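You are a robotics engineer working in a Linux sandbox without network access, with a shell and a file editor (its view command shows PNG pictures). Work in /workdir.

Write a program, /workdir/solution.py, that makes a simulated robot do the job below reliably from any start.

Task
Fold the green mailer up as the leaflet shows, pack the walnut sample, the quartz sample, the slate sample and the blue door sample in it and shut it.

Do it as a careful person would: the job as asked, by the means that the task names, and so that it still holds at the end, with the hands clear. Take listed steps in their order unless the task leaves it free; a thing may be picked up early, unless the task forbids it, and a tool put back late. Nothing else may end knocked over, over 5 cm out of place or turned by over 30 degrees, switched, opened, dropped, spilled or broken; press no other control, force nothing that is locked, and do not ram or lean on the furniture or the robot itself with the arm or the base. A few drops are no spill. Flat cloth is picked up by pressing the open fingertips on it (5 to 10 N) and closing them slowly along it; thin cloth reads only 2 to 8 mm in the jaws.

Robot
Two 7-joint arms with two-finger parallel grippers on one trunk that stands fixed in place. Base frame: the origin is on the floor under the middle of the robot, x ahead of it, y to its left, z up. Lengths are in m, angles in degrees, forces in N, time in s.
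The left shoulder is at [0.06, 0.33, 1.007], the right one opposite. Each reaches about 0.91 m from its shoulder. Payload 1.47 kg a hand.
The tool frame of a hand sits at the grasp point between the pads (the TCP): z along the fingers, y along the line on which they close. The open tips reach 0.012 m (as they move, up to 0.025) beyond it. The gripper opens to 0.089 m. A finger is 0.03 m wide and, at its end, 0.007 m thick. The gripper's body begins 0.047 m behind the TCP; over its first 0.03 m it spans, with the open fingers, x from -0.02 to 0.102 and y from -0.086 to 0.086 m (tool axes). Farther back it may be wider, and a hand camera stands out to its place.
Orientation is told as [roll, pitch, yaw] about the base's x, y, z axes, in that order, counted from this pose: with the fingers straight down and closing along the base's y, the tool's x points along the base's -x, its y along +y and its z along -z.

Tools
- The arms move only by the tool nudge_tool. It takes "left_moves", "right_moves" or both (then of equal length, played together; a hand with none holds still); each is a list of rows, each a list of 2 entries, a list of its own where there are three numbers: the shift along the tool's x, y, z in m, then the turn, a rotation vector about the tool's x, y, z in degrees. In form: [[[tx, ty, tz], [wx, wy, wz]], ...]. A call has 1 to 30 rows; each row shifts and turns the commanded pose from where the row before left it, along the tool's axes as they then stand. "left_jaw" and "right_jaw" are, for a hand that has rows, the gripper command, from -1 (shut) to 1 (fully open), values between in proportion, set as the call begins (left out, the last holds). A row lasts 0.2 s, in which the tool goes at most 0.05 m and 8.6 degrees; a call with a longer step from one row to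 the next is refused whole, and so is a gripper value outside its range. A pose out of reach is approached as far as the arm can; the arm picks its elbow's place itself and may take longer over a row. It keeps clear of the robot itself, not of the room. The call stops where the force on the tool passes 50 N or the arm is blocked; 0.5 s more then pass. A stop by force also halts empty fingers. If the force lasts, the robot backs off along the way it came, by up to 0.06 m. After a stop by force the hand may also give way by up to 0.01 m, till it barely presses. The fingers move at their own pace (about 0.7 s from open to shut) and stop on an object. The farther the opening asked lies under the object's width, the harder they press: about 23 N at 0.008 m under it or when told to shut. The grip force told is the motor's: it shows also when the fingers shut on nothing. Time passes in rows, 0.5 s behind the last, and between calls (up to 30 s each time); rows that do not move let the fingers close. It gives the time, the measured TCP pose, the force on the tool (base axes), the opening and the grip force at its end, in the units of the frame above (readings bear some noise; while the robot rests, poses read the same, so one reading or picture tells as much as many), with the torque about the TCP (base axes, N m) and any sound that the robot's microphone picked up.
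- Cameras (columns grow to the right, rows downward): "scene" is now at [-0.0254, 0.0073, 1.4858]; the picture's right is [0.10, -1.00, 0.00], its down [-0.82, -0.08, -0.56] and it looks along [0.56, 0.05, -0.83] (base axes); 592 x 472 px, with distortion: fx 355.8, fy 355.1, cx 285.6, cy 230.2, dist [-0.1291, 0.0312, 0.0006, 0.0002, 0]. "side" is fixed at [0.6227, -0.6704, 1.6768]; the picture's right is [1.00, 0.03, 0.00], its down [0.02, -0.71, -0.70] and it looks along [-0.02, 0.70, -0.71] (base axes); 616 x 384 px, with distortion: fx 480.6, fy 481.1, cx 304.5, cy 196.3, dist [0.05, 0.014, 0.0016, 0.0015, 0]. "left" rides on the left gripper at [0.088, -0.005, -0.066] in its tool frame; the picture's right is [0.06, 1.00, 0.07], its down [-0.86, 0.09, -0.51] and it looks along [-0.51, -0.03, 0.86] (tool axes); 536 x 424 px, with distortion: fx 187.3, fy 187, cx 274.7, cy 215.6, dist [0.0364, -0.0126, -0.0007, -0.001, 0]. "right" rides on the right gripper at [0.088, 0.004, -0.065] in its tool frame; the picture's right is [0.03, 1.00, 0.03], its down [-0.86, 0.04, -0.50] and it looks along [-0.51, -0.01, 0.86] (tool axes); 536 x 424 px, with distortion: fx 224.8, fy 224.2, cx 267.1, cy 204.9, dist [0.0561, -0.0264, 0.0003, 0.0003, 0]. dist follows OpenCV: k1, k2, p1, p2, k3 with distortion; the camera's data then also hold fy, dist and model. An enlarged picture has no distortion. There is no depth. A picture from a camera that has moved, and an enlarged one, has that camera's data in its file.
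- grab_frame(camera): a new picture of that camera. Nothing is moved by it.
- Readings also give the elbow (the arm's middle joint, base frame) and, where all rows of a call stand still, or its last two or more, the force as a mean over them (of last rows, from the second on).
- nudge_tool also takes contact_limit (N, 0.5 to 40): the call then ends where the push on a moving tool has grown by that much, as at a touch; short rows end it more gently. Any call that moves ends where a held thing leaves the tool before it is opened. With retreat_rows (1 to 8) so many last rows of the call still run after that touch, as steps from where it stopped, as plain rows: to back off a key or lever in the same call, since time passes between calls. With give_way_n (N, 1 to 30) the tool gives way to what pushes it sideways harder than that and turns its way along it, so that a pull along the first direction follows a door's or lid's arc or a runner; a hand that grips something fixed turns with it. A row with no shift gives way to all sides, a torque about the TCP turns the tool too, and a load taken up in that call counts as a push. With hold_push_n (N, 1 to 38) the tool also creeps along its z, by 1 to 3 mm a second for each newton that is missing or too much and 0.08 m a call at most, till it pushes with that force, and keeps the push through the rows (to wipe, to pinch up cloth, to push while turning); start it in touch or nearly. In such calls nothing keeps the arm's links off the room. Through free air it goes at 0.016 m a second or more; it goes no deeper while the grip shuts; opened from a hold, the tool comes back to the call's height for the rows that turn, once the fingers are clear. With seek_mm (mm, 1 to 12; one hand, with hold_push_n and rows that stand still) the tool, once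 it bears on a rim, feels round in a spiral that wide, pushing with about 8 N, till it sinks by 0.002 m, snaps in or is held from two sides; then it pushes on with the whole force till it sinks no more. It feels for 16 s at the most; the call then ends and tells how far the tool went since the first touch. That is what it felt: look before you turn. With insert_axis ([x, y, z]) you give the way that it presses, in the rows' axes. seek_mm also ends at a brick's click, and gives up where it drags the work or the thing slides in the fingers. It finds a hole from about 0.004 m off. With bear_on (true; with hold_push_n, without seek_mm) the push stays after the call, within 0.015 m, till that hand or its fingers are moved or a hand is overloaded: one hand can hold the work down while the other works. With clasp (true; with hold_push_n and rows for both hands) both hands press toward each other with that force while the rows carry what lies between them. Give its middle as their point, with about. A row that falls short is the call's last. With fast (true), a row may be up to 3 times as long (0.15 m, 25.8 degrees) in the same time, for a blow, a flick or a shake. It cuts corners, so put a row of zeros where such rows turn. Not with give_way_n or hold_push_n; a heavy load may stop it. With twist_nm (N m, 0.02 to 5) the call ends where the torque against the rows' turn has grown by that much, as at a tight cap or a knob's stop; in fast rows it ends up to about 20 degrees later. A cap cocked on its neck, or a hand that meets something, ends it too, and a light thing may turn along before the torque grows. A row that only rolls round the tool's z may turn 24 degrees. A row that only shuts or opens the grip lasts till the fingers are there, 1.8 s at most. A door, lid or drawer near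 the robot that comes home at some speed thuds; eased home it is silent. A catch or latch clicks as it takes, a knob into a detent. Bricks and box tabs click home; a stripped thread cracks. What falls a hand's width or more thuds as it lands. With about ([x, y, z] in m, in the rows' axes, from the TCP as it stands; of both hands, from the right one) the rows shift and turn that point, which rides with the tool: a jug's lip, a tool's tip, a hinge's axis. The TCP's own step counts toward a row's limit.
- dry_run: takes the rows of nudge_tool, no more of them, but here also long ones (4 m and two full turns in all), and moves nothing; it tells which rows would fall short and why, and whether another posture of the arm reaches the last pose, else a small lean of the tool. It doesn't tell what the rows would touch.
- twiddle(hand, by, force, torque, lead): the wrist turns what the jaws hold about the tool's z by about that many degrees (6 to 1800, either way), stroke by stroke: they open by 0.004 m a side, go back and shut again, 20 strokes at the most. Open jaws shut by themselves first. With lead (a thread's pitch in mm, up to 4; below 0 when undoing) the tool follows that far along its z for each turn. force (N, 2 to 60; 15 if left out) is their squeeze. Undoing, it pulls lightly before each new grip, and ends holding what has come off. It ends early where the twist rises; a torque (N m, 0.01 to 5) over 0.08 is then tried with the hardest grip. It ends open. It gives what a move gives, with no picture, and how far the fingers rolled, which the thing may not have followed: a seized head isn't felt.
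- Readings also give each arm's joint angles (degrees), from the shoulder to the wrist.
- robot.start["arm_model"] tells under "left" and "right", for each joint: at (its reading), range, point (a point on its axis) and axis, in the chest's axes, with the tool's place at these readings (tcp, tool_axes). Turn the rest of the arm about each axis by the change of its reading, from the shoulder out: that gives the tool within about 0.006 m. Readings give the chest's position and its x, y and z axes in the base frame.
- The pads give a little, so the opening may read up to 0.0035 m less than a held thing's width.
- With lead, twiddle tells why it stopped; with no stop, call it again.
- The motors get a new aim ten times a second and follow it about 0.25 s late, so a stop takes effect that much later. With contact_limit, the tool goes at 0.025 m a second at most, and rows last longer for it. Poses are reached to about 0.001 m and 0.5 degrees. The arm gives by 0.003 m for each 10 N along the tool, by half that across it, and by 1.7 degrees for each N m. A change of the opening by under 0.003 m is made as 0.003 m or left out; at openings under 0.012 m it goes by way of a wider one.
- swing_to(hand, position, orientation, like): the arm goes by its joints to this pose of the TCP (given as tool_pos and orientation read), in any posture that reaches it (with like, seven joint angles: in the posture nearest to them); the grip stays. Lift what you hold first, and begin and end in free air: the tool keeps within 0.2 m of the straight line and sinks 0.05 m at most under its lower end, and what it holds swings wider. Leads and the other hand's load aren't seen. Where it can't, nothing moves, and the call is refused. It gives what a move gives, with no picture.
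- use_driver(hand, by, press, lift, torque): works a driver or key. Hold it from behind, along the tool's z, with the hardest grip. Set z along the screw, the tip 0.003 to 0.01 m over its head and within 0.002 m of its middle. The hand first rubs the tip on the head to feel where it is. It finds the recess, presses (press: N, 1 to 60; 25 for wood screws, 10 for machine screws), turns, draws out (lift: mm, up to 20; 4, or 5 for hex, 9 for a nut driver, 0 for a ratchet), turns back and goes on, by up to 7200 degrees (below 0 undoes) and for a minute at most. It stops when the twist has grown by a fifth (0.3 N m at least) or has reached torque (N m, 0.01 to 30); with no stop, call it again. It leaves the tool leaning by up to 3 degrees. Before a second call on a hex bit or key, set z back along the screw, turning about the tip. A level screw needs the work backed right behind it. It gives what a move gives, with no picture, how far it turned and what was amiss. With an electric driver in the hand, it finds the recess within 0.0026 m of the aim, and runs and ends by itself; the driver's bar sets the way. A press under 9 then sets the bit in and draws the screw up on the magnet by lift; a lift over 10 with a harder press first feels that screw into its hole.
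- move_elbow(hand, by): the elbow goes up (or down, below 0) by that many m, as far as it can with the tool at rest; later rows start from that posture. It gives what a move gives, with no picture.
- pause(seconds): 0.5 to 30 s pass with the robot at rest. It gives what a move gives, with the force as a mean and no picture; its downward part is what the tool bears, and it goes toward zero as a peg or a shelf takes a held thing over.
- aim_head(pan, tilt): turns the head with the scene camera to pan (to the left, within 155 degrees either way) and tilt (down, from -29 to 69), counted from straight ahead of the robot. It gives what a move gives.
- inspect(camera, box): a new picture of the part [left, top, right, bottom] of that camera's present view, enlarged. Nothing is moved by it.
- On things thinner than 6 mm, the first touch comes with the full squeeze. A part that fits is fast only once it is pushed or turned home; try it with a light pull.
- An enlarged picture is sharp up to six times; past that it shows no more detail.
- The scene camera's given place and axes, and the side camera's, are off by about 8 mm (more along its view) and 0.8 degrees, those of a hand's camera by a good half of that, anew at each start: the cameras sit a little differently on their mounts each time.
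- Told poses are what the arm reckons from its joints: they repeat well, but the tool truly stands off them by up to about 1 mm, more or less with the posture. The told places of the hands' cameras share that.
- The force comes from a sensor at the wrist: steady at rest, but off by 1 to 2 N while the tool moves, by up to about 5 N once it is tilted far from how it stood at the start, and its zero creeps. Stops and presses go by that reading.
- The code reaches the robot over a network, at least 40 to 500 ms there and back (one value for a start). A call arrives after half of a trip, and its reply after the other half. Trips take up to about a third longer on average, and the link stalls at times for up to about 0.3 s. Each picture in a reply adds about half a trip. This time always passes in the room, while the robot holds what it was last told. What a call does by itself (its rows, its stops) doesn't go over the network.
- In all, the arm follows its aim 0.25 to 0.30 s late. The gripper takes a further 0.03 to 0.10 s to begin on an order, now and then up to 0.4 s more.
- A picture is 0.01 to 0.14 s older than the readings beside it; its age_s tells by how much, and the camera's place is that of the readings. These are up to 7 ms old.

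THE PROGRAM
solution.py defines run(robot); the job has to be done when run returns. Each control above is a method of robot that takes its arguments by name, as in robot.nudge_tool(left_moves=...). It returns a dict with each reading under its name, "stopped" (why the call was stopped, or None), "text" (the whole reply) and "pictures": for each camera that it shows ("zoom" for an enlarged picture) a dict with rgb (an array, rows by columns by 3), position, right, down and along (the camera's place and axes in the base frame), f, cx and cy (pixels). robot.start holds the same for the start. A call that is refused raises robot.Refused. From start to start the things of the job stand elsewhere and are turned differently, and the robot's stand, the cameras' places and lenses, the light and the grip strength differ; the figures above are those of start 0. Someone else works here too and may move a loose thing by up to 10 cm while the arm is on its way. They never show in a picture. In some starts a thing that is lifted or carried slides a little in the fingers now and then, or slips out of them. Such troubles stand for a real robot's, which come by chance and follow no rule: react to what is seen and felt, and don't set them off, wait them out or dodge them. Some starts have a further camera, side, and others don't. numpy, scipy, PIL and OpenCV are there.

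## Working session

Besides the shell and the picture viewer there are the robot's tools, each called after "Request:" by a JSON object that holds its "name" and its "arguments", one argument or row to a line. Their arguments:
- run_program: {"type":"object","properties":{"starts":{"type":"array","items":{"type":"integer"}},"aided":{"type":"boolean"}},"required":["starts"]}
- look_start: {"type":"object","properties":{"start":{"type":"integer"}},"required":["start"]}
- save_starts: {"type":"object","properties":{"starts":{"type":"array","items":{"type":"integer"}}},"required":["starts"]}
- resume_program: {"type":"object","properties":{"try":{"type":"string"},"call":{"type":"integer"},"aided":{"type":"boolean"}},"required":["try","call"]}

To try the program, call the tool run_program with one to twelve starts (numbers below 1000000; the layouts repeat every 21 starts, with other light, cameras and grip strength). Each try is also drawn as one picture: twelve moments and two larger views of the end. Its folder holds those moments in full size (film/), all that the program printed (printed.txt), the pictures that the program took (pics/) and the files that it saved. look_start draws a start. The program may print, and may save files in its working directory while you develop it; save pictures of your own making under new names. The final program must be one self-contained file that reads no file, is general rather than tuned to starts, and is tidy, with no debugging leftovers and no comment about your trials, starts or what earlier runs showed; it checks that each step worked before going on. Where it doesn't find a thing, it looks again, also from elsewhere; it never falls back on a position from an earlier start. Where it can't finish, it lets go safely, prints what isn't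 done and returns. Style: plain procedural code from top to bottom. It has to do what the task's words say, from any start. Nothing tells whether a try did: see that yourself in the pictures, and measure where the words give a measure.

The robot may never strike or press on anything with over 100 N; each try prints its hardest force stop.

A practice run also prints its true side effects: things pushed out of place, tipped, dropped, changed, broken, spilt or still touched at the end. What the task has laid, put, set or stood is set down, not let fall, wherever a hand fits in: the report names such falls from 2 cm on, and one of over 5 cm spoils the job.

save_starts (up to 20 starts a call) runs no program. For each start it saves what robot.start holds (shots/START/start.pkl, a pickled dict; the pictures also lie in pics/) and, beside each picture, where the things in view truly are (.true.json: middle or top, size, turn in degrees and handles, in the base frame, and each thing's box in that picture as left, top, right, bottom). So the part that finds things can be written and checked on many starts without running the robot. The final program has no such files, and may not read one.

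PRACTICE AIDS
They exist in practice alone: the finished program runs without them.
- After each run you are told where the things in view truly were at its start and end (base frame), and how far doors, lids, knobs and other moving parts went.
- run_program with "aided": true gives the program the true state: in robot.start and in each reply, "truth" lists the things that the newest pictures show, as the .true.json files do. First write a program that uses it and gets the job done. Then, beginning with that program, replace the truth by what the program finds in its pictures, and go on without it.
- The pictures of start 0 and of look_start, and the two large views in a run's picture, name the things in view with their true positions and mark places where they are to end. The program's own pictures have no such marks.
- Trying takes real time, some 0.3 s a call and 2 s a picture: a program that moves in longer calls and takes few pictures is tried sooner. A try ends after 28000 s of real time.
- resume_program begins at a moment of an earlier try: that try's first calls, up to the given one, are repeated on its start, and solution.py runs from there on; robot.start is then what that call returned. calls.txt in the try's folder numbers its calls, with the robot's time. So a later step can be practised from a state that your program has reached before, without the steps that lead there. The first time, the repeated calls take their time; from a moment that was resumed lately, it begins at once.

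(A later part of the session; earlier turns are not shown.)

```bash
cd /workdir && cut -c1-180 runs/096_start604/log.txt
```

```text
#399 locate 0.95 527,-17,731 -89.7 Lwg=93 Rwg=88 |-1.0,-0.3,-0.8,0.0
== shut the lid 399 950.9
#402 lid r -0.3,45.6,170.8 e -0.3,1.2,0.1 F -0.8,0.5,1.2 w45.6 Lwg=93 Rwg=88 T=72 |-1.0,-0.3,-0.8,-0.3
#403 lid r -0.3,37.8,157.8 e -0.3,1.2,0.3 F -0.5,0.1,2.6 w45.6 Lwg=93 lid=4 Rwg=88 T=88 |-1.0,-0.3,-0.8,-0.3
#404 lid r -0.2,27.3,146.1 e -0.2,1.4,0.4 F 0.1,0.8,3.3 w45.6 Lwg=93 lid=8 Rwg=88 T=99 |-1.0,-0.3,-0.8,-0.3
#405 lid r -0.2,16.6,135.8 e -0.2,1.4,1.3 F 0.2,0.4,2.9 w45.6 Lwg=93 lid=14 Rwg=88 T=104 |-1.0,-0.3,-0.8,-0.3
#406 lid r -0.0,7.7,123.3 e -0.0,2.1,0.1 F -0.3,1.4,2.8 w46.5 Lwg=93 lid=14 Rwg=88 T=113 |-0.7,-3.6,-0.8,0.2
#407 lid r -0.7,1.6,116.9 e -0.7,2.5,3.6 F 0.3,1.7,6.5 w46.5 Lwg=93 lid=21 Rwg=88 T=113 |-0.7,-3.6,-0.8,0.2
#408 lid r -0.9,-3.4,108.3 e -0.9,2.4,3.7 F -0.2,1.3,7.2 w46.8 Lwg=93 lid=28 Rwg=88 T=116 |-0.7,-3.6,-0.8,0.2
HINDERED <run_path>.Hindered: test
#417 locate 0.95 522,-17,731 -89.6 lid:16 |0.1,-0.3,-0.8,-0.4
== shut the lid 417 979.3
#420 locate 0.94 522,-17,731 -89.6 lid:16 Lwg=93 lid=13 Rwg=88 T=68 |0.1,-0.3,-0.8,0.1
#421 locate 1.00 522,-17,731 -89.6 lid:18 T:64 Lwg=93 lid=13 Rwg=88 T=68 |0.1,-0.3,-0.8,0.1
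   area -1388 -503 -85 -273 -554 -750 -878 -942 -1015 -1059 -1047 -1040
#424 locate 0.94 522,-17,731 -89.6 lid:16 Lwg=93 lid=13 Rwg=88 T=68 |0.3,0.2,-0.8,-0.4
#425 locate 1.00 522,-17,731 -89.6 lid:16 T:64 Lwg=93 lid=13 Rwg=88 T=68 |0.1,-0.3,-0.8,0.1
   area -1392 -541 -113 -366 -628 -826 -933 -988 -1029 -1045 -1029 -1026
#433 hold l -107.3,0.7,57.8 e 3.5,5.9,13.7 F -0.6,-1.1,21.2 Lwg=93 lid=13 Rwg=88 T=68 |0.5,0.0,-0.8,-0.2
   q left -4,18,29,129,-11,24,124
#435 lid r -0.7,13.4,153.2 e -0.7,-0.7,0.8 F -0.0,-0.3,0.9 w45.0 Lwg=93 lid=14 Rwg=88 T=76 |0.5,0.0,-0.8,-0.2
#436 lid r -0.6,15.5,141.5 e -0.6,-0.4,0.1 F 0.5,-0.8,2.5 w45.3 Lwg=93 lid=15 Rwg=88 T=94 |0.5,0.0,-0.8,-0.2
#437 lid r -0.4,17.6,137.3 e -0.4,-0.6,1.0 F 0.2,-1.2,2.5 w45.3 Lwg=93 lid=15 Rwg=88 T=102 |0.5,0.0,-0.8,-0.2
#438 lid r -0.6,16.1,132.5 e -0.6,-0.9,0.8 F 0.1,-1.4,2.7 w45.3 Lwg=93 lid=17 Rwg=88 T=106 |0.5,0.3,-0.8,-0.1
#439 lid r -0.4,7.2,122.2 e -0.4,-0.8,1.4 F -0.0,-1.1,2.8 w45.3 Lwg=93 lid=24 Rwg=88 T=108 |0.7,0.5,-0.8,0.0
#440 lid r -0.5,1.4,112.9 e -0.5,-0.4,1.5 F -0.3,-1.1,3.4 w45.3 Lwg=93 lid=28 Rwg=88 T=113 |0.5,0.3,-0.8,-0.1
#441 lid r -0.3,-1.8,106.9 e -0.3,1.1,4.7 F 0.7,0.1,7.2 w46.5 Lwg=93 lid=32 Rwg=88 T=115 |0.5,0.3,-0.8,-0.1
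#442 lid r -0.8,-5.3,98.3 e -0.8,1.3,3.7 F 0.5,-0.3,6.6 w46.5 Lwg=93 lid=39 Rwg=88 T=118 |0.5,0.3,-0.8,-0.1
#443 lid r -0.5,-8.9,90.4 e -0.5,1.0,3.3 F 1.0,0.3,6.1 w46.5 Lwg=93 lid=46 Rwg=88 T=120 |0.5,0.3,-0.8,-0.1
#444 lid r -0.5,-10.8,84.8 e -0.5,0.7,3.4 F -0.7,-0.6,5.7 w46.5 Lwg=93 lid=51 Rwg=88 T=120 |0.5,0.3,-0.8,-0.1
#445 lid r -0.5,-13.5,78.1 e -0.5,1.5,1.8 F -1.5,3.0,2.8 w46.8 Lwg=93 lid=57 Rwg=88 T=120 |0.5,0.3,-0.8,-0.1
HINDERED <run_path>.Hindered: test
#454 locate 0.87 523,-17,731 -89.8 lid:31 |0.0,0.3,-0.8,-0.2
== shut the lid 454 1041.8
#457 locate 0.87 522,-17,731 -89.8 lid:31 Lwg=93 lid=28 Rwg=88 T=70 |0.1,0.2,-0.8,0.1
#458 locate 1.00 522,-17,731 -89.8 lid:34 T:64 Lwg=93 lid=28 Rwg=88 T=70 |0.1,0.2,-0.8,0.1
   area -1888 -1034 -387 -40 -204 -523 -742 -844 -910 -965 -994 -1001
#461 locate 0.94 523,-17,731 -89.8 lid:31 Lwg=93 lid=28 Rwg=88 T=70 |-0.0,0.5,-0.8,-0.2
#462 locate 1.00 523,-17,731 -89.8 lid:32 T:64 Lwg=93 lid=28 Rwg=88 T=70 |0.1,0.1,-0.8,0.1
   area -1874 -1035 -338 -28 -243 -522 -685 -786 -857 -907 -933 -936
#470 hold l -107.4,0.5,57.9 e 3.9,5.2,14.0 F -1.5,-2.9,22.1 Lwg=93 lid=28 Rwg=88 T=70 |0.5,0.3,-0.8,-0.1
   q left -4,18,29,129,-11,24,124
#472 lid r 0.3,-10.4,131.2 e 0.3,-0.1,0.3 F -0.2,-0.3,1.9 w45.0 Lwg=93 lid=29 Rwg=88 T=77 |0.5,0.3,-0.8,-0.1
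#473 lid r 0.0,-6.3,121.8 e 0.0,-0.7,1.0 F 0.3,-1.4,2.0 w45.3 Lwg=93 lid=31 Rwg=88 T=92 |0.5,0.3,-0.8,-0.1
#474 lid r 0.0,-2.1,117.0 e 0.0,-0.2,0.5 F 0.4,-1.6,2.2 w45.3 Lwg=93 lid=31 Rwg=88 T=102 |0.5,0.3,-0.8,-0.1
#475 lid r 0.0,-0.4,115.3 e 0.0,-0.5,0.6 F -0.3,-2.1,2.7 w45.3 Lwg=93 lid=31 Rwg=88 T=106 |0.5,0.3,-0.8,-0.1
#476 lid r 0.0,0.9,114.4 e 0.0,-0.6,0.8 F 0.2,-2.4,2.6 w45.3 Lwg=93 lid=31 Rwg=88 T=109 |0.5,0.3,-0.8,-0.1
#477 lid r -0.1,1.4,112.3 e -0.1,-0.4,0.9 F 0.2,-2.3,2.8 w45.3 Lwg=93 lid=32 Rwg=88 T=112 |0.5,0.3,-0.8,-0.1
#478 lid r 0.0,-3.0,104.3 e 0.0,-0.1,2.0 F -0.1,-1.5,3.6 w45.9 Lwg=93 lid=38 Rwg=88 T=114 |0.5,0.3,-0.8,-0.1
#479 lid r -0.1,-6.8,96.5 e -0.1,-0.2,1.9 F -0.4,-1.2,3.3 w45.9 Lwg=93 lid=45 Rwg=88 T=117 |0.5,0.9,-0.8,0.2
#480 lid r -0.1,-10.0,88.3 e -0.1,-0.1,1.2 F -0.7,-1.0,3.6 w45.6 Lwg=93 lid=52 Rwg=88 T=118 |0.5,0.9,-0.8,0.2
#481 lid r -0.2,-12.3,83.1 e -0.2,-0.8,1.7 F 0.9,-2.6,5.1 w45.9 Lwg=93 lid=56 Rwg=88 T=119 |0.5,0.9,-0.8,0.2
#482 lid r -0.1,-14.9,77.3 e -0.1,0.0,1.0 F -1.2,-0.4,3.5 w45.9 Lwg=93 lid=60 Rwg=88 T=119 |0.5,0.9,-0.8,0.2
#483 lid r 0.4,-17.1,75.8 e 0.4,3.8,2.6 F -1.4,4.7,3.6 w47.1 Lwg=93 lid=62 Rwg=88 T=114 |0.5,0.9,-0.8,0.2
#484 lid r 0.4,-21.4,72.8 e 0.4,2.0,3.9 F 0.4,0.5,6.7 w46.8 Lwg=93 lid=69 Rwg=88 T=108 |0.5,0.9,-0.8,0.2
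#485 lid r 0.3,-25.0,67.8 e 0.3,1.9,2.4 F -0.2,1.1,4.9 w49.9 Lwg=93 lid=75 Rwg=89 T=101 |0.5,0.9,-0.8,0.2
HINDERED <run_path>.Hindered: test
#494 locate 0.88 523,-17,731 -89.9 lid:42 |0.7,0.1,-0.8,-0.1
== shut the lid 494 1105.7
#497 locate 0.89 523,-17,731 -90.0 lid:42 Lwg=93 lid=75 Rwg=89 |0.3,0.1,-0.8,-0.0
#498 locate 1.00 523,-17,731 -90.0 lid:80 T:95 Lwg=93 lid=75 Rwg=89 T=101 |0.3,0.1,-0.8,-0.0
   area -1315 -1115 -973 -844 -675 -479 -285 -102 -35 -10 -38 -45
#501 locate 0.88 523,-17,731 -89.9 lid:42 Lwg=93 lid=75 Rwg=89 |0.4,0.2,-0.8,-0.1
#502 locate 1.00 523,-17,731 -89.9 lid:80 T:95 Lwg=93 lid=75 Rwg=89 |0.4,0.2,-0.8,-0.1
   area -1388 -1168 -942 -789 -623 -463 -272 -93 -31 -10 -36 -39
#505 home r -0.1,-38.2,56.4 e -0.1,-0.2,1.4 F 0.5,-1.2,6.2 Lwg=93 lid=92 Rwg=89 T=88 |0.4,0.5,-0.8,0.4
#511 locate 0.91 523,-17,731 -89.9 lid:42 Lwg=93 lid=92 Rwg=89 |0.4,-0.1,-0.8,-0.1
#512 locate 1.00 523,-17,731 -89.9 lid:88 T:95 Lwg=93 lid=92 Rwg=89 |0.4,-0.1,-0.8,-0.1
   area -1268 -1104 -1008 -906 -739 -543 -353 -168 -102 -38 -7 0
#515 locate 0.91 523,-17,731 -89.9 lid:42 Rwg=89 |0.4,-0.0,-0.8,-0.1
#516 locate 1.00 523,-17,731 -89.9 lid:88 T:95 Lwg=93 lid=92 Rwg=89 |0.4,-0.0,-0.8,-0.1
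   area -1347 -1122 -971 -851 -686 -523 -332 -154 -86 -31 -3 0
```

```bash
cd /workdir && ./fin && cp solution.py final_097.py && rm -rf dev_097 && cp -r dev dev_097 && sed -n 195,720p solution.py
```

```text
undefined set() unused {'run'}
1635 lines; longest 160
    depth = CARD + gap - depths.min() if inner else -gap - depths.max()
    return at(*(turn @ [u, v, depth] + shift), axes)


def lowest(axes):
    """How far the shut fingers reach below their tip's middle."""
    return -(FINGERS @ axes[2]).min()


GREEN = np.array([0.62, 1, 0.76])
SAMPLE = (60, 40, 16)
TABLE_WIDTH = 1300
LEAFLET_WIDTH, LEAFLET_LEAN = 412, 30
MIDDLE = (0, 35)
ON_EDGE = (60, 16, 40)
CLEAR, SURE = 0.35, 0.5
CARRY = 24
ARM, STRAIGHT_ARM = 636, 648
# Concave corners of the blank, for the left and the right fingertip, between which it can neither slip nor turn.
CAGES = [((-s * 150, -72), (s * u, v))[::order] for u, v in ((150, 72), (94, 221)) for s in (1, -1) for order in (1, -1)]


# ---------------------------------------------------------------- cameras

def picture(name, shot):
    rgb = np.asarray(shot["rgb"], np.float32)
    return dict(name=name, rgb=rgb, place=1000 * np.array(shot["position"], float), dist=shot.get("dist", np.zeros(5)),
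                axes=np.array([shot["right"], shot["down"], shot["along"]], float).T,
                focal=np.array([shot["f"], shot.get("fy", shot["f"])]), middle=np.array([shot["cx"], shot["cy"]]))


def project(pic, points):
    mount = G["mount"][pic["name"]]
    d = ((points - pic["place"]) @ pic["axes"] - mount[:3]) @ Rotation.from_rotvec(mount[3:], degrees=True).as_matrix()
    depth = np.maximum(d[..., 2], 0.45 * np.linalg.norm(d, axis=-1))
    x, y = d[..., 0] / depth, d[..., 1] / depth
    k1, k2, p1, p2, k3 = pic["dist"]
    r = np.minimum(x * x + y * y, 2)
    gain = 1 + r * (k1 + r * (k2 + r * k3))
    bent = x * gain + 2 * p1 * x * y + p2 * (r + 2 * x * x), y * gain + p1 * (r + 2 * y * y) + 2 * p2 * x * y
    return pic["middle"] + pic["focal"] * np.stack(bent, -1)


def read(image, pixels):
    pixels = np.asarray(pixels, np.float32)
    return cv2.remap(image, pixels[..., 0], pixels[..., 1], cv2.INTER_LINEAR, borderMode=cv2.BORDER_REPLICATE)


def shown(pic, pixels):
    return ((pixels > 2) & (pixels < np.array(pic["rgb"].shape[1::-1]) - 3)).all(-1)


def grid(middle, yaw, half, cell):
    """Level points in rows and columns along the two axes of a frame turned by yaw."""
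    a, b = (np.arange(-(h // cell), h // cell + 1) * cell for h in half)
    turn = rot(UP, yaw)
    return middle + a[:, None, None] * turn[:, 0] + b[None, :, None] * turn[:, 1]


def grab(name):
    G["lens"][name] = picture(name, G["robot"].grab_frame(camera=name)["pictures"][name])
    G["lens"][name]["tool"] = measured(name) if name in HANDS else None
    return G["lens"][name]


def zoom(name, points, margin):
    """An enlarged picture of these points and so many mm around them."""
    lens = G["lens"].get(name) or grab(name)
    if name in HANDS:
        (then, old), (now, new) = lens["tool"], measured(name)
        points = (points - now) @ new @ old.T + then
    pixels = project(lens, np.vstack([points + margin * way for way in np.vstack([np.eye(3), -np.eye(3)])]))
    size = np.array(lens["rgb"].shape[1::-1])
    span = size * min(1, (np.ptp(pixels, axis=0) / size).max())
    corner = np.clip((pixels.min(0) + pixels.max(0) - span) / 2, 0, size - span)
    return picture(name, G["robot"].inspect(camera=name, box=[int(c) for c in (*corner, *(corner + span))])["pictures"]["zoom"])


def green(pic):
    """How surely each pixel shows the mailer's green, from 0 to 1."""
    if "green" not in pic:
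        r, g, b = np.moveaxis(cv2.GaussianBlur(pic["rgb"], (0, 0), 0.7) * G["gains"].get(pic["name"], 1), 2, 0)
        pic["green"] = np.clip(((g - r) / (g + r + 20) - 0.04) / 0.13, 0, 1) * np.clip((g - b) / 5, 0, 1) * np.clip((b - r + 14) / 10, 0, 1)
    return pic["green"]


def balance(pic):
    """Sets the gains that take out a camera's colour cast. Part of the flat blank's departure from plain green is its own."""
    colour = np.median(read(pic["rgb"], project(pic, grid(at(0, 50, CARD, DOWN)[0], G["yaw"], (60, 100), 10))), (0, 1)) + 1
    G["gains"][pic["name"]] = np.clip((GREEN / (colour / colour[1])) ** 0.6, 0.85, 1.18).astype(np.float32)


def shows_green(pic, points):
    return read(green(pic), project(pic, points[None])).mean() > 0.4


def tones(pic):
    """Brightness and two colour differences, all on a log scale."""
    if "tones" not in pic:
        r, g, b = np.moveaxis(np.log(cv2.GaussianBlur(pic["rgb"], (0, 0), 0.7) + 25), 2, 0)
        pic["tones"] = np.dstack([(r + g + b) / 3, 1.5 * (r - g), 1.5 * (g - b)])
    return pic["tones"]


# ---------------------------------------------------------------- finding the mailer

def placed(name, points, folds, origin, yaw):
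    turn, shift = panel_pose(name, folds)
    return origin + (points @ turn.T + shift) @ rot(UP, yaw).T


def spot_mailer(pic):
    """Sets the mailer's rough place and turn by matching its outline: anywhere while it is flat, later near its last place."""
    cell, middle = 4, np.array([600, 0, G["origin"][2]])
    points = grid(middle, 0, (600, 900), cell)
    near = np.linalg.norm(points - G["origin"], axis=2) < (250 if G["folds"] else np.inf)
    pixels = project(pic, points)
    seen = (read(green(pic), pixels) * shown(pic, pixels)).astype(np.float32)
    found = []
    for yaw in G["yaw"] + np.arange(-60, 61, 5) if G["folds"] else range(0, 360, 5):
        shape = np.zeros((161, 161), np.float32)
        for name, panel in PANELS.items():
            rays = placed(name, np.array([(*p, CARD) for p in panel[3]]), G["folds"], G["origin"], yaw) - pic["place"]
            shadow = pic["place"] + rays * (middle[2] - pic["place"][2]) / rays[:, 2:] - G["origin"]
            cv2.fillPoly(shape, [np.round(shadow[:, 1::-1] / cell + 80).astype(np.int32)], 1)
        match = cv2.filter2D(seen, -1, 2 * shape - cv2.dilate(shape, np.ones((13, 13))), borderType=cv2.BORDER_CONSTANT) / shape.sum()
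        found.append((match[near].max(), yaw, points[near][match[near].argmax()]))
    _, G["yaw"], G["origin"] = max(found, key=lambda f: f[0])
    if not G["folds"]:
        balance(pic)


def rims():
    """Points along each panel's outline, their outward directions, and whether they lie on a cut edge."""
    result = {}
    for name, (_, _, _, outline) in PANELS.items():
        rows = []
        for a, b in zip(np.array(outline, float), np.roll(outline, -1, 0)):
            count = int(np.linalg.norm(b - a) // 5)
            rows += [(*(a + (b - a) * (k + 0.5) / count), 0, *unit([(b - a)[1], (a - b)[0], 0])) for k in range(count)]
        points, out = np.hsplit(np.array(rows), 2)
        result[name] = points, out, ~np.any([within(p[3], points + 0.5 * out) for p in PANELS.values()], 0)
    return result


RIMS = rims()


def covered(pic, points, reach):
    """Whether the mailer lies on the sight line to each point, at most that far behind it."""
    hit = np.zeros(len(points), bool)
    for name, panel in PANELS.items():
        turn, shift = panel_pose(name, G["folds"])
        eye = (local(pic["place"]) - shift) @ turn
        rays = (points - pic["place"]) @ rot(UP, G["yaw"]) @ turn
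        for face in (0, CARD):
            t = (face - eye[2]) / (rays[:, 2] + 1e-9)
            hit |= (t > 0) & ((t - 1) * np.linalg.norm(rays, axis=1) < reach) & within(panel[3], eye + t[:, None] * rays)
    return hit


def rim_profiles(pic, names, reach):
    """For each point where a panel's green should be seen to end: its panel, its place on the blank, the outward
    direction in the picture, the pixels along that direction, and how sharply the green falls off at each."""
    rows = []
    for name in names:
        points, out, cut = RIMS[name]
        turn, shift = panel_pose(name, G["folds"])
        sight = (local(pic["place"]) - shift) @ turn - points
        sight /= np.linalg.norm(sight, axis=1)[:, None]
        facing = (sight * out).sum(1)
        points = points + np.outer((sight[:, 2] > 0) ^ (~cut & (facing > 0)), [0, 0, CARD])
        near = placed(name, np.stack([points, points + np.cross(UP, out), points + 4 * out], 1), G["folds"], G["origin"], G["yaw"])
        rows.append([column[abs(sight[:, 2]) > 0.04] for column in (np.full(len(cut), name), points, near, cut & (facing > 0.45))])
    panel, points, near, brown = (np.concatenate(column) for column in zip(*rows))
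    pixels = project(pic, near)
    normal = (pixels[:, 1] - pixels[:, 0])[:, ::-1] * [1, -1]
    normal *= (np.sign((normal * (pixels[:, 2] - pixels[:, 0])).sum(1)) / (np.linalg.norm(normal, axis=1) + 1e-9))[:, None]
    keep = shown(pic, pixels[:, 0]) & ~covered(pic, near[:, 0], -4) & (brown | ~covered(pic, near[:, 2], 1000))
    line = pixels[keep, :1] + np.arange(-reach - 2, reach + 2.1, 0.5)[:, None] * normal[keep, None]
    level = read(green(pic), line) if keep.any() else line[..., 0]
    return panel[keep], points[keep], normal[keep], line[:, 4:-4], level[:, 1:-7] - level[:, 7:-1]


def rim_matches(pic, reach):
    """The rim points that are found within so many pixels, with where they are found; and their share of all."""
    panel, points, normal, line, fall = rim_profiles(pic, PANELS, reach)
    best = (fall * np.exp(-0.7 * np.linspace(-1, 1, fall.shape[1]) ** 2)).argmax(1)
    keep = np.flatnonzero(fall[np.arange(len(best)), best] > 0.4)
    target, normal = line[keep, best[keep]], normal[keep]
    if len(keep):
        offsets = np.arange(-3, 3.1, 0.5)
        slope = np.maximum(-np.diff(read(pic["rgb"][..., 1] - pic["rgb"][..., 0], target[:, None] + offsets[:, None] * normal[:, None])), 0.01) ** 3
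        target = target + normal * (slope @ (offsets[1:] - 0.25) / slope.sum(1))[:, None]
    return panel[keep], points[keep], normal, target, len(keep) / max(len(best), 40)


def fit_mailer(pics, creases=(), cameras=(), height=False, reaches=(16, 12, 8, 4, 2, 2)):
    """Refines the mailer's place, the named creases and the named cameras' mounts. Gives the least share of its rim seen."""
    def apply(x):
        G["origin"] = np.array([x[0], x[1], x[2] if height else G["origin"][2]])
        G["yaw"] = wrap(x[3])
        G["folds"].update(zip(creases, x[4:]))
        G["mount"].update(zip(cameras, x[4 + len(creases):].reshape(-1, 6)))

    def misses(x):
        apply(x)
        parts = [np.zeros(0)]
        for pic, (panel, points, normal, target, _) in zip(pics, found):
            world = points.copy()
            for name in set(panel):
                world[panel == name] = placed(name, points[panel == name], G["folds"], G["origin"], G["yaw"])
            parts.append(((project(pic, world) - target) * normal).sum(1))
        return np.concatenate(parts)

    prior = np.array([*G["origin"], G["yaw"], *(G["folds"].get(c, 0) for c in creases), *[0] * 6 * len(cameras)], float)
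    spread = np.array([50, 50, 50, 20] + [4] * len(creases) + [3, 3, 3, 0.3, 0.3, 0.3] * len(cameras))
    x = np.concatenate([prior[:4 + len(creases)]] + [G["mount"][c] for c in cameras])
    for reach in reaches:
        found = [rim_matches(pic, reach) for pic in pics]
        miss = misses(x)
        slopes = np.array([misses(x + 0.01 * e) - miss for e in np.eye(len(x))]) / 0.01
        step = np.zeros(len(x))
        for _ in range(8):
            weighted = slopes / (1 + ((miss + step @ slopes) / (0.35 * reach)) ** 2) / reach
            step = -np.linalg.solve(weighted @ slopes.T + np.diag(spread ** -2.0), weighted @ miss + (x - prior) / spread ** 2)
        x = x + step
        apply(x)
    return min(f[4] for f in found)


def scan_crease(pic, name):
    """Sets a crease to the angle at which the rims that turn with it fit the picture best."""
    moving = [name]
    for panel in PANELS:
        if PANELS[panel][0] in moving:
            moving.append(panel)
    expected, scores = G["folds"].get(name, 0), {}
    for angle in range(-20, 93 if name == "lid" else 130, 2):
        G["folds"][name] = angle
        scores[angle] = (rim_profiles(pic, moving, 2)[4].max(1) - 0.3).sum() - 0.01 * abs(angle - expected)
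    G["folds"][name] = max(scores, key=scores.get)


# ---------------------------------------------------------------- finding the table, the leaflet and the samples

def line_strength(pic, points, across):
    """How much the colour changes across each row of points, along most of that row."""
    ahead, behind = project(pic, points + across), project(pic, points - across)
    change = np.linalg.norm(read(tones(pic), ahead) - read(tones(pic), behind), axis=-1)
    usable = shown(pic, ahead) & (read(green(pic), ahead) + read(green(pic), behind) < 0.5)
    ranked = np.sort(np.where(usable, change, np.inf), axis=1)
    count = usable.sum(1)
    return np.where(count > 0.25 * usable.shape[1], ranked[np.arange(len(count)), count // 3], 0)


def find_edge(pics, nearest, farthest, yaws, half):
    """Sets the table's front edge: its x at y = 0, and the direction that leads square onto the table."""
    found = []
    for yaw in yaws:
        points = grid(np.array([(nearest + farthest) / 2, 0, G["origin"][2]]), yaw, ((farthest - nearest) / 2, half), 2)[:, ::4]
        strength = sum(np.sqrt(line_strength(pic, points, rot(UP, yaw) @ [3, 0, 0])) for pic in pics)
        x, y, _ = points[strength.argmax(), 0]
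        found.append((strength.max(), x + y * sin(yaw) / cos(yaw), yaw))
    _, G["edge"], G["square"] = max(found)


def on_table(depth, left, z=0.0):
    """The point so far behind the table's edge and so far along it to the left."""
    return np.stack(np.broadcast_arrays(depth, left, z), -1) @ rot(UP, G["square"]).T + [G["edge"], 0, G["origin"][2]]


def table_place(points):
    return (points - on_table(0, 0)) @ rot(UP, G["square"])


def find_ends(pic):
    """Sets where the table ends on the right and on the left."""
    lefts = np.arange(-1000.0, 1000, 4)
    strength = ndimage.maximum_filter1d(line_strength(pic, on_table(np.arange(20, 520, 8), lefts[:, None]), rot(UP, G["square"]) @ [0, 6, 0]), 9)
    span = TABLE_WIDTH // 4
    first = (np.sqrt(strength[:-span]) + np.sqrt(strength[span:])).argmax()
    G["ends"] = lefts[first], lefts[first + span]


def leaflet_points(foot, yaw, left, up):
    """Points of a leaflet that stands with the middle of its foot there."""
    return foot + np.stack([up * sin(LEAFLET_LEAN), left, up * cos(LEAFLET_LEAN)], -1) @ rot(UP, yaw).T


def find_leaflet(pic):
    """Sets the place and turn of the leaflet, a light sheet, from its foot and its two sides. Gives how clearly they show."""
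    t = np.linspace(0.05, 0.95, 12)
    feet = on_table(np.arange(280, 700, 6.0), np.arange(G["ends"][0] + 200, G["ends"][1] - 200, 6)[:, None]).reshape(-1, 1, 3)
    light, found = np.log(pic["rgb"][..., 1:].mean(2) + 25), []
    for yaw in G["square"] + np.arange(-24, 25, 2):
        levels = []
        for inset in (5, -5):
            half = LEAFLET_WIDTH / 2 - inset
            left, up = np.r_[(2 * t - 1) * half, 0 * t + half, 0 * t - half], np.r_[0 * t + 1.5 * inset, 220 * t, 220 * t]
            levels.append(read(light, project(pic, leaflet_points(feet, yaw, left, up))))
        score = np.clip(levels[0] - levels[1], -0.1, 0.25).mean(1)
        found.append((score.max(), yaw, feet[score.argmax(), 0]))
    score, yaw, foot = max(found, key=lambda f: f[0])
    G["leaflet"] = foot, yaw
    return score


def block_scores(pic, middle, yaw, half, cell, size):
    """For a block of this size and turn, standing at each point of a grid: how clearly its four sides show."""
    points, lines, score = grid(middle, yaw, half, cell), [], 0
    for z in (size[2], 0):
        image = read(tones(pic), project(pic, points + z * UP))
        slopes = [np.roll(image, 1, axis) - np.roll(image, -1, axis) for axis in (0, 1)]
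        power = [(s * s).sum(-1, keepdims=True) for s in slopes]
        runs = (int(0.9 * size[1] / cell) | 1, 1), (1, int(0.9 * size[0] / cell) | 1)
        lines.append([np.linalg.norm(cv2.blur(s * p / (sum(power) + 1e-6) / (np.sqrt(sum(power)) + 0.1), run), axis=-1)
                      for s, p, run in zip(slopes, power, runs)])
    toward = (pic["place"] - points) @ rot(UP, yaw)
    for axis, (upper, lower) in enumerate(zip(*lines)):
        for sign in (-1, 1):
            side = np.where(sign * toward[..., axis] > 0, (upper + lower) / 2, upper)
            score = score + 0.25 / (0.01 + np.roll(side, -sign * round(size[axis] / 2 / cell), axis))
    inner = int(size[0] / 2 / cell) + 2
    keep = (slice(inner, -inner),) * 2
    return points[keep].reshape(-1, 3), (shown(pic, project(pic, points)) / score)[keep].ravel()


def find_blocks(pic, middle, radius, cell, count, size=SAMPLE, allowed=None):
    """The clearest blocks around a point, each as its score, the middle of its foot and the direction of its length."""
    rows, blocks = [], []
    for yaw in range(-90, 90, 10 if cell > 2 else 3):
        points, score = block_scores(pic, middle, yaw, (radius + 40, radius + 40), cell, size)
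        score *= (np.linalg.norm(points - middle, axis=1) < radius) & (allowed(pic, points) if allowed else True)
        best = np.argpartition(-score, 600)[:600]
        tops = points[best, None] + grid(size[2] * UP, yaw, (0.4 * size[0], 0.4 * size[1]), 12).reshape(-1, 3)
        bare = read(green(pic), project(pic, tops)).mean(1) < 0.3
        rows.append(np.column_stack([score[best] * bare, points[best], np.full(600, yaw)]))
    rows = np.vstack(rows)
    while len(rows) and len(blocks) < count:
        row = rows[rows[:, 0].argmax()]
        blocks.append((row[0], row[1:4], row[4]))
        rows = rows[np.linalg.norm(rows[:, 1:4] - row[1:4], axis=1) > 35]
    return blocks


# ---------------------------------------------------------------- looking around

def shoulder(hand):
    return np.array([60.0, -330 * SIDE[hand], 1007])


def wrist_turn(hand, pose):
    """The bearing of a pose from the shoulder, and about how far the last joint is turned there; both count outward."""
    x, y, _ = pose[0] - shoulder(hand)
    bearing = -SIDE[hand] * np.degrees(np.arctan2(y, x))
    return bearing, wrap(-SIDE[hand] * np.degrees(np.arctan2(pose[1][0, 1], -pose[1][1, 1])) - bearing)


def stretch(hand, pose):
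    """How far the wrist is from the shoulder at a pose."""
    along = pose[1][:, 2]
    flange = pose[0] - 271 * along - shoulder(hand)
    return np.linalg.norm(flange - 76 * unit(flange - (flange @ along) * along))


def reachable(hand, pose):
    return 180 < stretch(hand, pose) < ARM and abs(wrist_turn(hand, pose)[1]) < 150


def reach(hand, pose):
    """Swings the arm to a pose in its elbow-up posture."""
    bearing, turn = wrist_turn(hand, pose)
    like = [-bearing, 10, 0, 115, 0, 55, turn]
    for _ in range(2):
        try:
            return swing(hand, pose, like)
        except G["robot"].Refused:
            point, axes = G["aim"][hand]
            move({hand: [(np.array([*point[:2], 1000]), axes), (shoulder(hand) + [380, -100 * SIDE[hand], 0], axes)]})
    raise Hindered("the arm finds no way")


def rest(*hands):
    for hand in hands:
        pose = shoulder(hand) + [280, -190 * SIDE[hand], -20], tool(-70 * SIDE[hand])
        if np.linalg.norm(G["aim"][hand][0] - pose[0]) > 5:
            reach(hand, pose)


def mailer_points():
    return np.vstack([placed(name, RIMS[name][0], G["folds"], G["origin"], G["yaw"]) for name in PANELS])


def turn_head(pan):
    if G.get("pan") != pan:
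        G["pan"], G["reply"] = pan, G["robot"].aim_head(pan=pan, tilt=50)
    return grab("scene")


def locate(*creases, height=False):
    """Measures where the mailer is and how far the named creases are folded."""
    expected, origin, yaw = dict(G["folds"]), G["origin"], G["yaw"]
    loose = [name for name in PANELS if name in creases or name in expected and name.split()[-1] in ("lid", "tuck", "wing")]
    guesses = [expected] + [{**expected, name: angle} for name in creases[:1] for angle in (0, 15, 30, 50, 90)]
    for pan, guess in [(None, expected)] + [(pan, guess) for pan in (0, 20, -20) for guess in guesses]:
        if pan is not None:
            G.update(folds=dict(guess), origin=origin, yaw=yaw)
            spot_mailer(turn_head(pan))
        pic = zoom("scene", mailer_points(), 40)
        fit_mailer([pic], height=height, reaches=(30, 24, 16, 12, 8, 4))
        for name in creases:
            scan_crease(pic, name)
        seen = fit_mailer([pic], loose, height=height, reaches=(8, 6, 4, 2, 2))
        if seen > (0.7 if pan is None else 0.58):
            return
    raise Unfinished("the mailer can't be made out")


def open_top(pic, points):
    """Whether points lie on the part of the table that a camera sees free of the leaflet, the tray and the hands."""
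    depth, left, _ = table_place(points).T
    behind, beside, _ = ((points - G["leaflet"][0]) @ rot(UP, G["leaflet"][1])).T
    free = (depth > 5) & (depth < 620) & (left > G["ends"][0]) & (left < G["ends"][1])
    free &= (behind < -10) | (abs(beside) > LEAFLET_WIDTH / 2 + 10 + 0.3 * behind)
    sight = (points - pic["place"]) / np.linalg.norm(points - pic["place"], axis=1)[:, None]
    for hand, (point, axes) in G["aim"].items():
        for back, radius in [(10, 25), (45, 40)] if hand == pic["name"] else [(60, 95), (160, 95), (260, 95)]:
            free &= np.linalg.norm(np.cross(sight, point - back * axes[:, 2] - pic["place"]), axis=1) > radius
    if "left outer" in G["folds"]:
        near = free & (np.linalg.norm(points - G["origin"], axis=1) < 200)
        free[near] = ~covered(pic, points[near], 5)
    return free


def best_block(pic, place, radius):
    """The sample near a place, lying flat or else on its edge. A camera that isn't calibrated may sit nearer or farther."""
    blocks = []
    for depth in (0,) if G["mount"][pic["name"]].any() else (-14, -7, 0, 7, 14):
        blocks += find_blocks(dict(pic, place=pic["place"] + depth * pic["axes"][:, 2]), place, radius, 1, 1)
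    if all(score <= CLEAR for score, _, _ in blocks):
        blocks += find_blocks(pic, place, radius, 1, 1, ON_EDGE)
    return max(blocks, key=lambda block: block[0])


def table_view(where):
    """A picture of the table from the head at a pan, or from a hand."""
    if where not in HANDS:
        return turn_head(where)
    reach(where, (np.array([600, -250 * SIDE[where], G["origin"][2] + 290]), tool(0, -20)))
    move({where: G["aim"][where]}, jaws={where: 0}, wait=2)
    return grab(where)


def doubted(place):
    return any(np.linalg.norm(place - other) < 30 for other in G["mirages"])


def find_samples(count, views=(0, 25, -25, *HANDS), least=CLEAR):
    """Up to so many samples on the table, each as the middle of its foot and the direction of its length."""
    samples = []
    for where in views:
        view = table_view(where)
        for _, place, _ in find_blocks(view, np.array([520, 0, G["origin"][2]]), 780, 10 / 3, count + 2, allowed=open_top):
            if len(samples) < count and all(np.linalg.norm(place - other) > 38 for other, _ in samples):
                pic = zoom(view["name"], place[None], 90)
                score, place, yaw = best_block(pic, place, 45)
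                clear = score > (SURE if doubted(place) else least)
                if clear and all(np.linalg.norm(place - other) > 38 for other, _ in samples) and open_top(pic, place[None])[0]:
                    samples.append((place, yaw))
        rest(*HANDS)
        if len(samples) == count:
            break
    if where:
        turn_head(0)
    return samples


def feel_table():
    """Finds the blank, and the table's height by touching it."""
    eye = turn_head(0)["place"]
    for _ in range(3):
        spot_mailer(turn_head(0))
        locate(height=True)
        middle = at(*MIDDLE, CARD, DOWN)[0]
        hand = "left" if middle[1] > 0 else "right"
        axes = upright(hand, middle)
        move({hand: (middle + 70 * UP, axes)}, jaws={hand: 0}, wait=2)
        move({hand: (middle - 70 * UP, axes)}, step=5, contact_limit=4)
        felt, z = G["reply"]["stopped"], measured(hand)[0][2] - lowest(axes) - CARD
        move({hand: shifted(hand, [0, 0, 120])})
        rest(hand)
        if felt:
            G["origin"] = eye + (G["origin"] - eye) * (z - eye[2]) / (G["origin"][2] - eye[2])
            return
    raise Unfinished("the table wasn't felt")


def calibrate(hands):
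    """Finds how the head's camera and those of these hands sit on their mounts, from several views of the flat blank."""
    for _ in range(3):
        pics, mounts = [], dict(G["mount"])
        for hand in hands:
            away = (at(*MIDDLE, 0, DOWN)[0] - shoulder(hand)) * [1, 1, 0] + [30, 0, 0]
            point = np.array([*(shoulder(hand) + unit(away) * min(np.linalg.norm(away), 620))[:2], G["origin"][2] + 270])
            for heading in (-80, 5, 90):
                move({hand: (point, tool(-SIDE[hand] * heading))}, jaws={hand: 89}, wait=3)
                pics.append(zoom(hand, mailer_points(), 30))
            rest(hand)
        spot_mailer(turn_head(0))
        pics.append(zoom("scene", mailer_points(), 40))
        fit_mailer(pics[-1:], reaches=(30, 24, 16, 12, 8))
        for pic in pics:
            balance(pic)
        fit_mailer(pics[:-1], reaches=(50, 40, 30, 24, 16))
        seen = fit_mailer(pics, cameras=("scene", *hands), reaches=(50, 40, 30, 24, 16, 12, 8, 4, 2, 2, 2))
        if seen > 0.6:
            return pics
        G["mount"] = mounts
    raise Unfinished("the cameras don't agree on the blank")


def survey():
    """Finds the table's edge and ends, and the leaflet."""
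    for pan in (0, 15, -15):
        pic = turn_head(pan)
```

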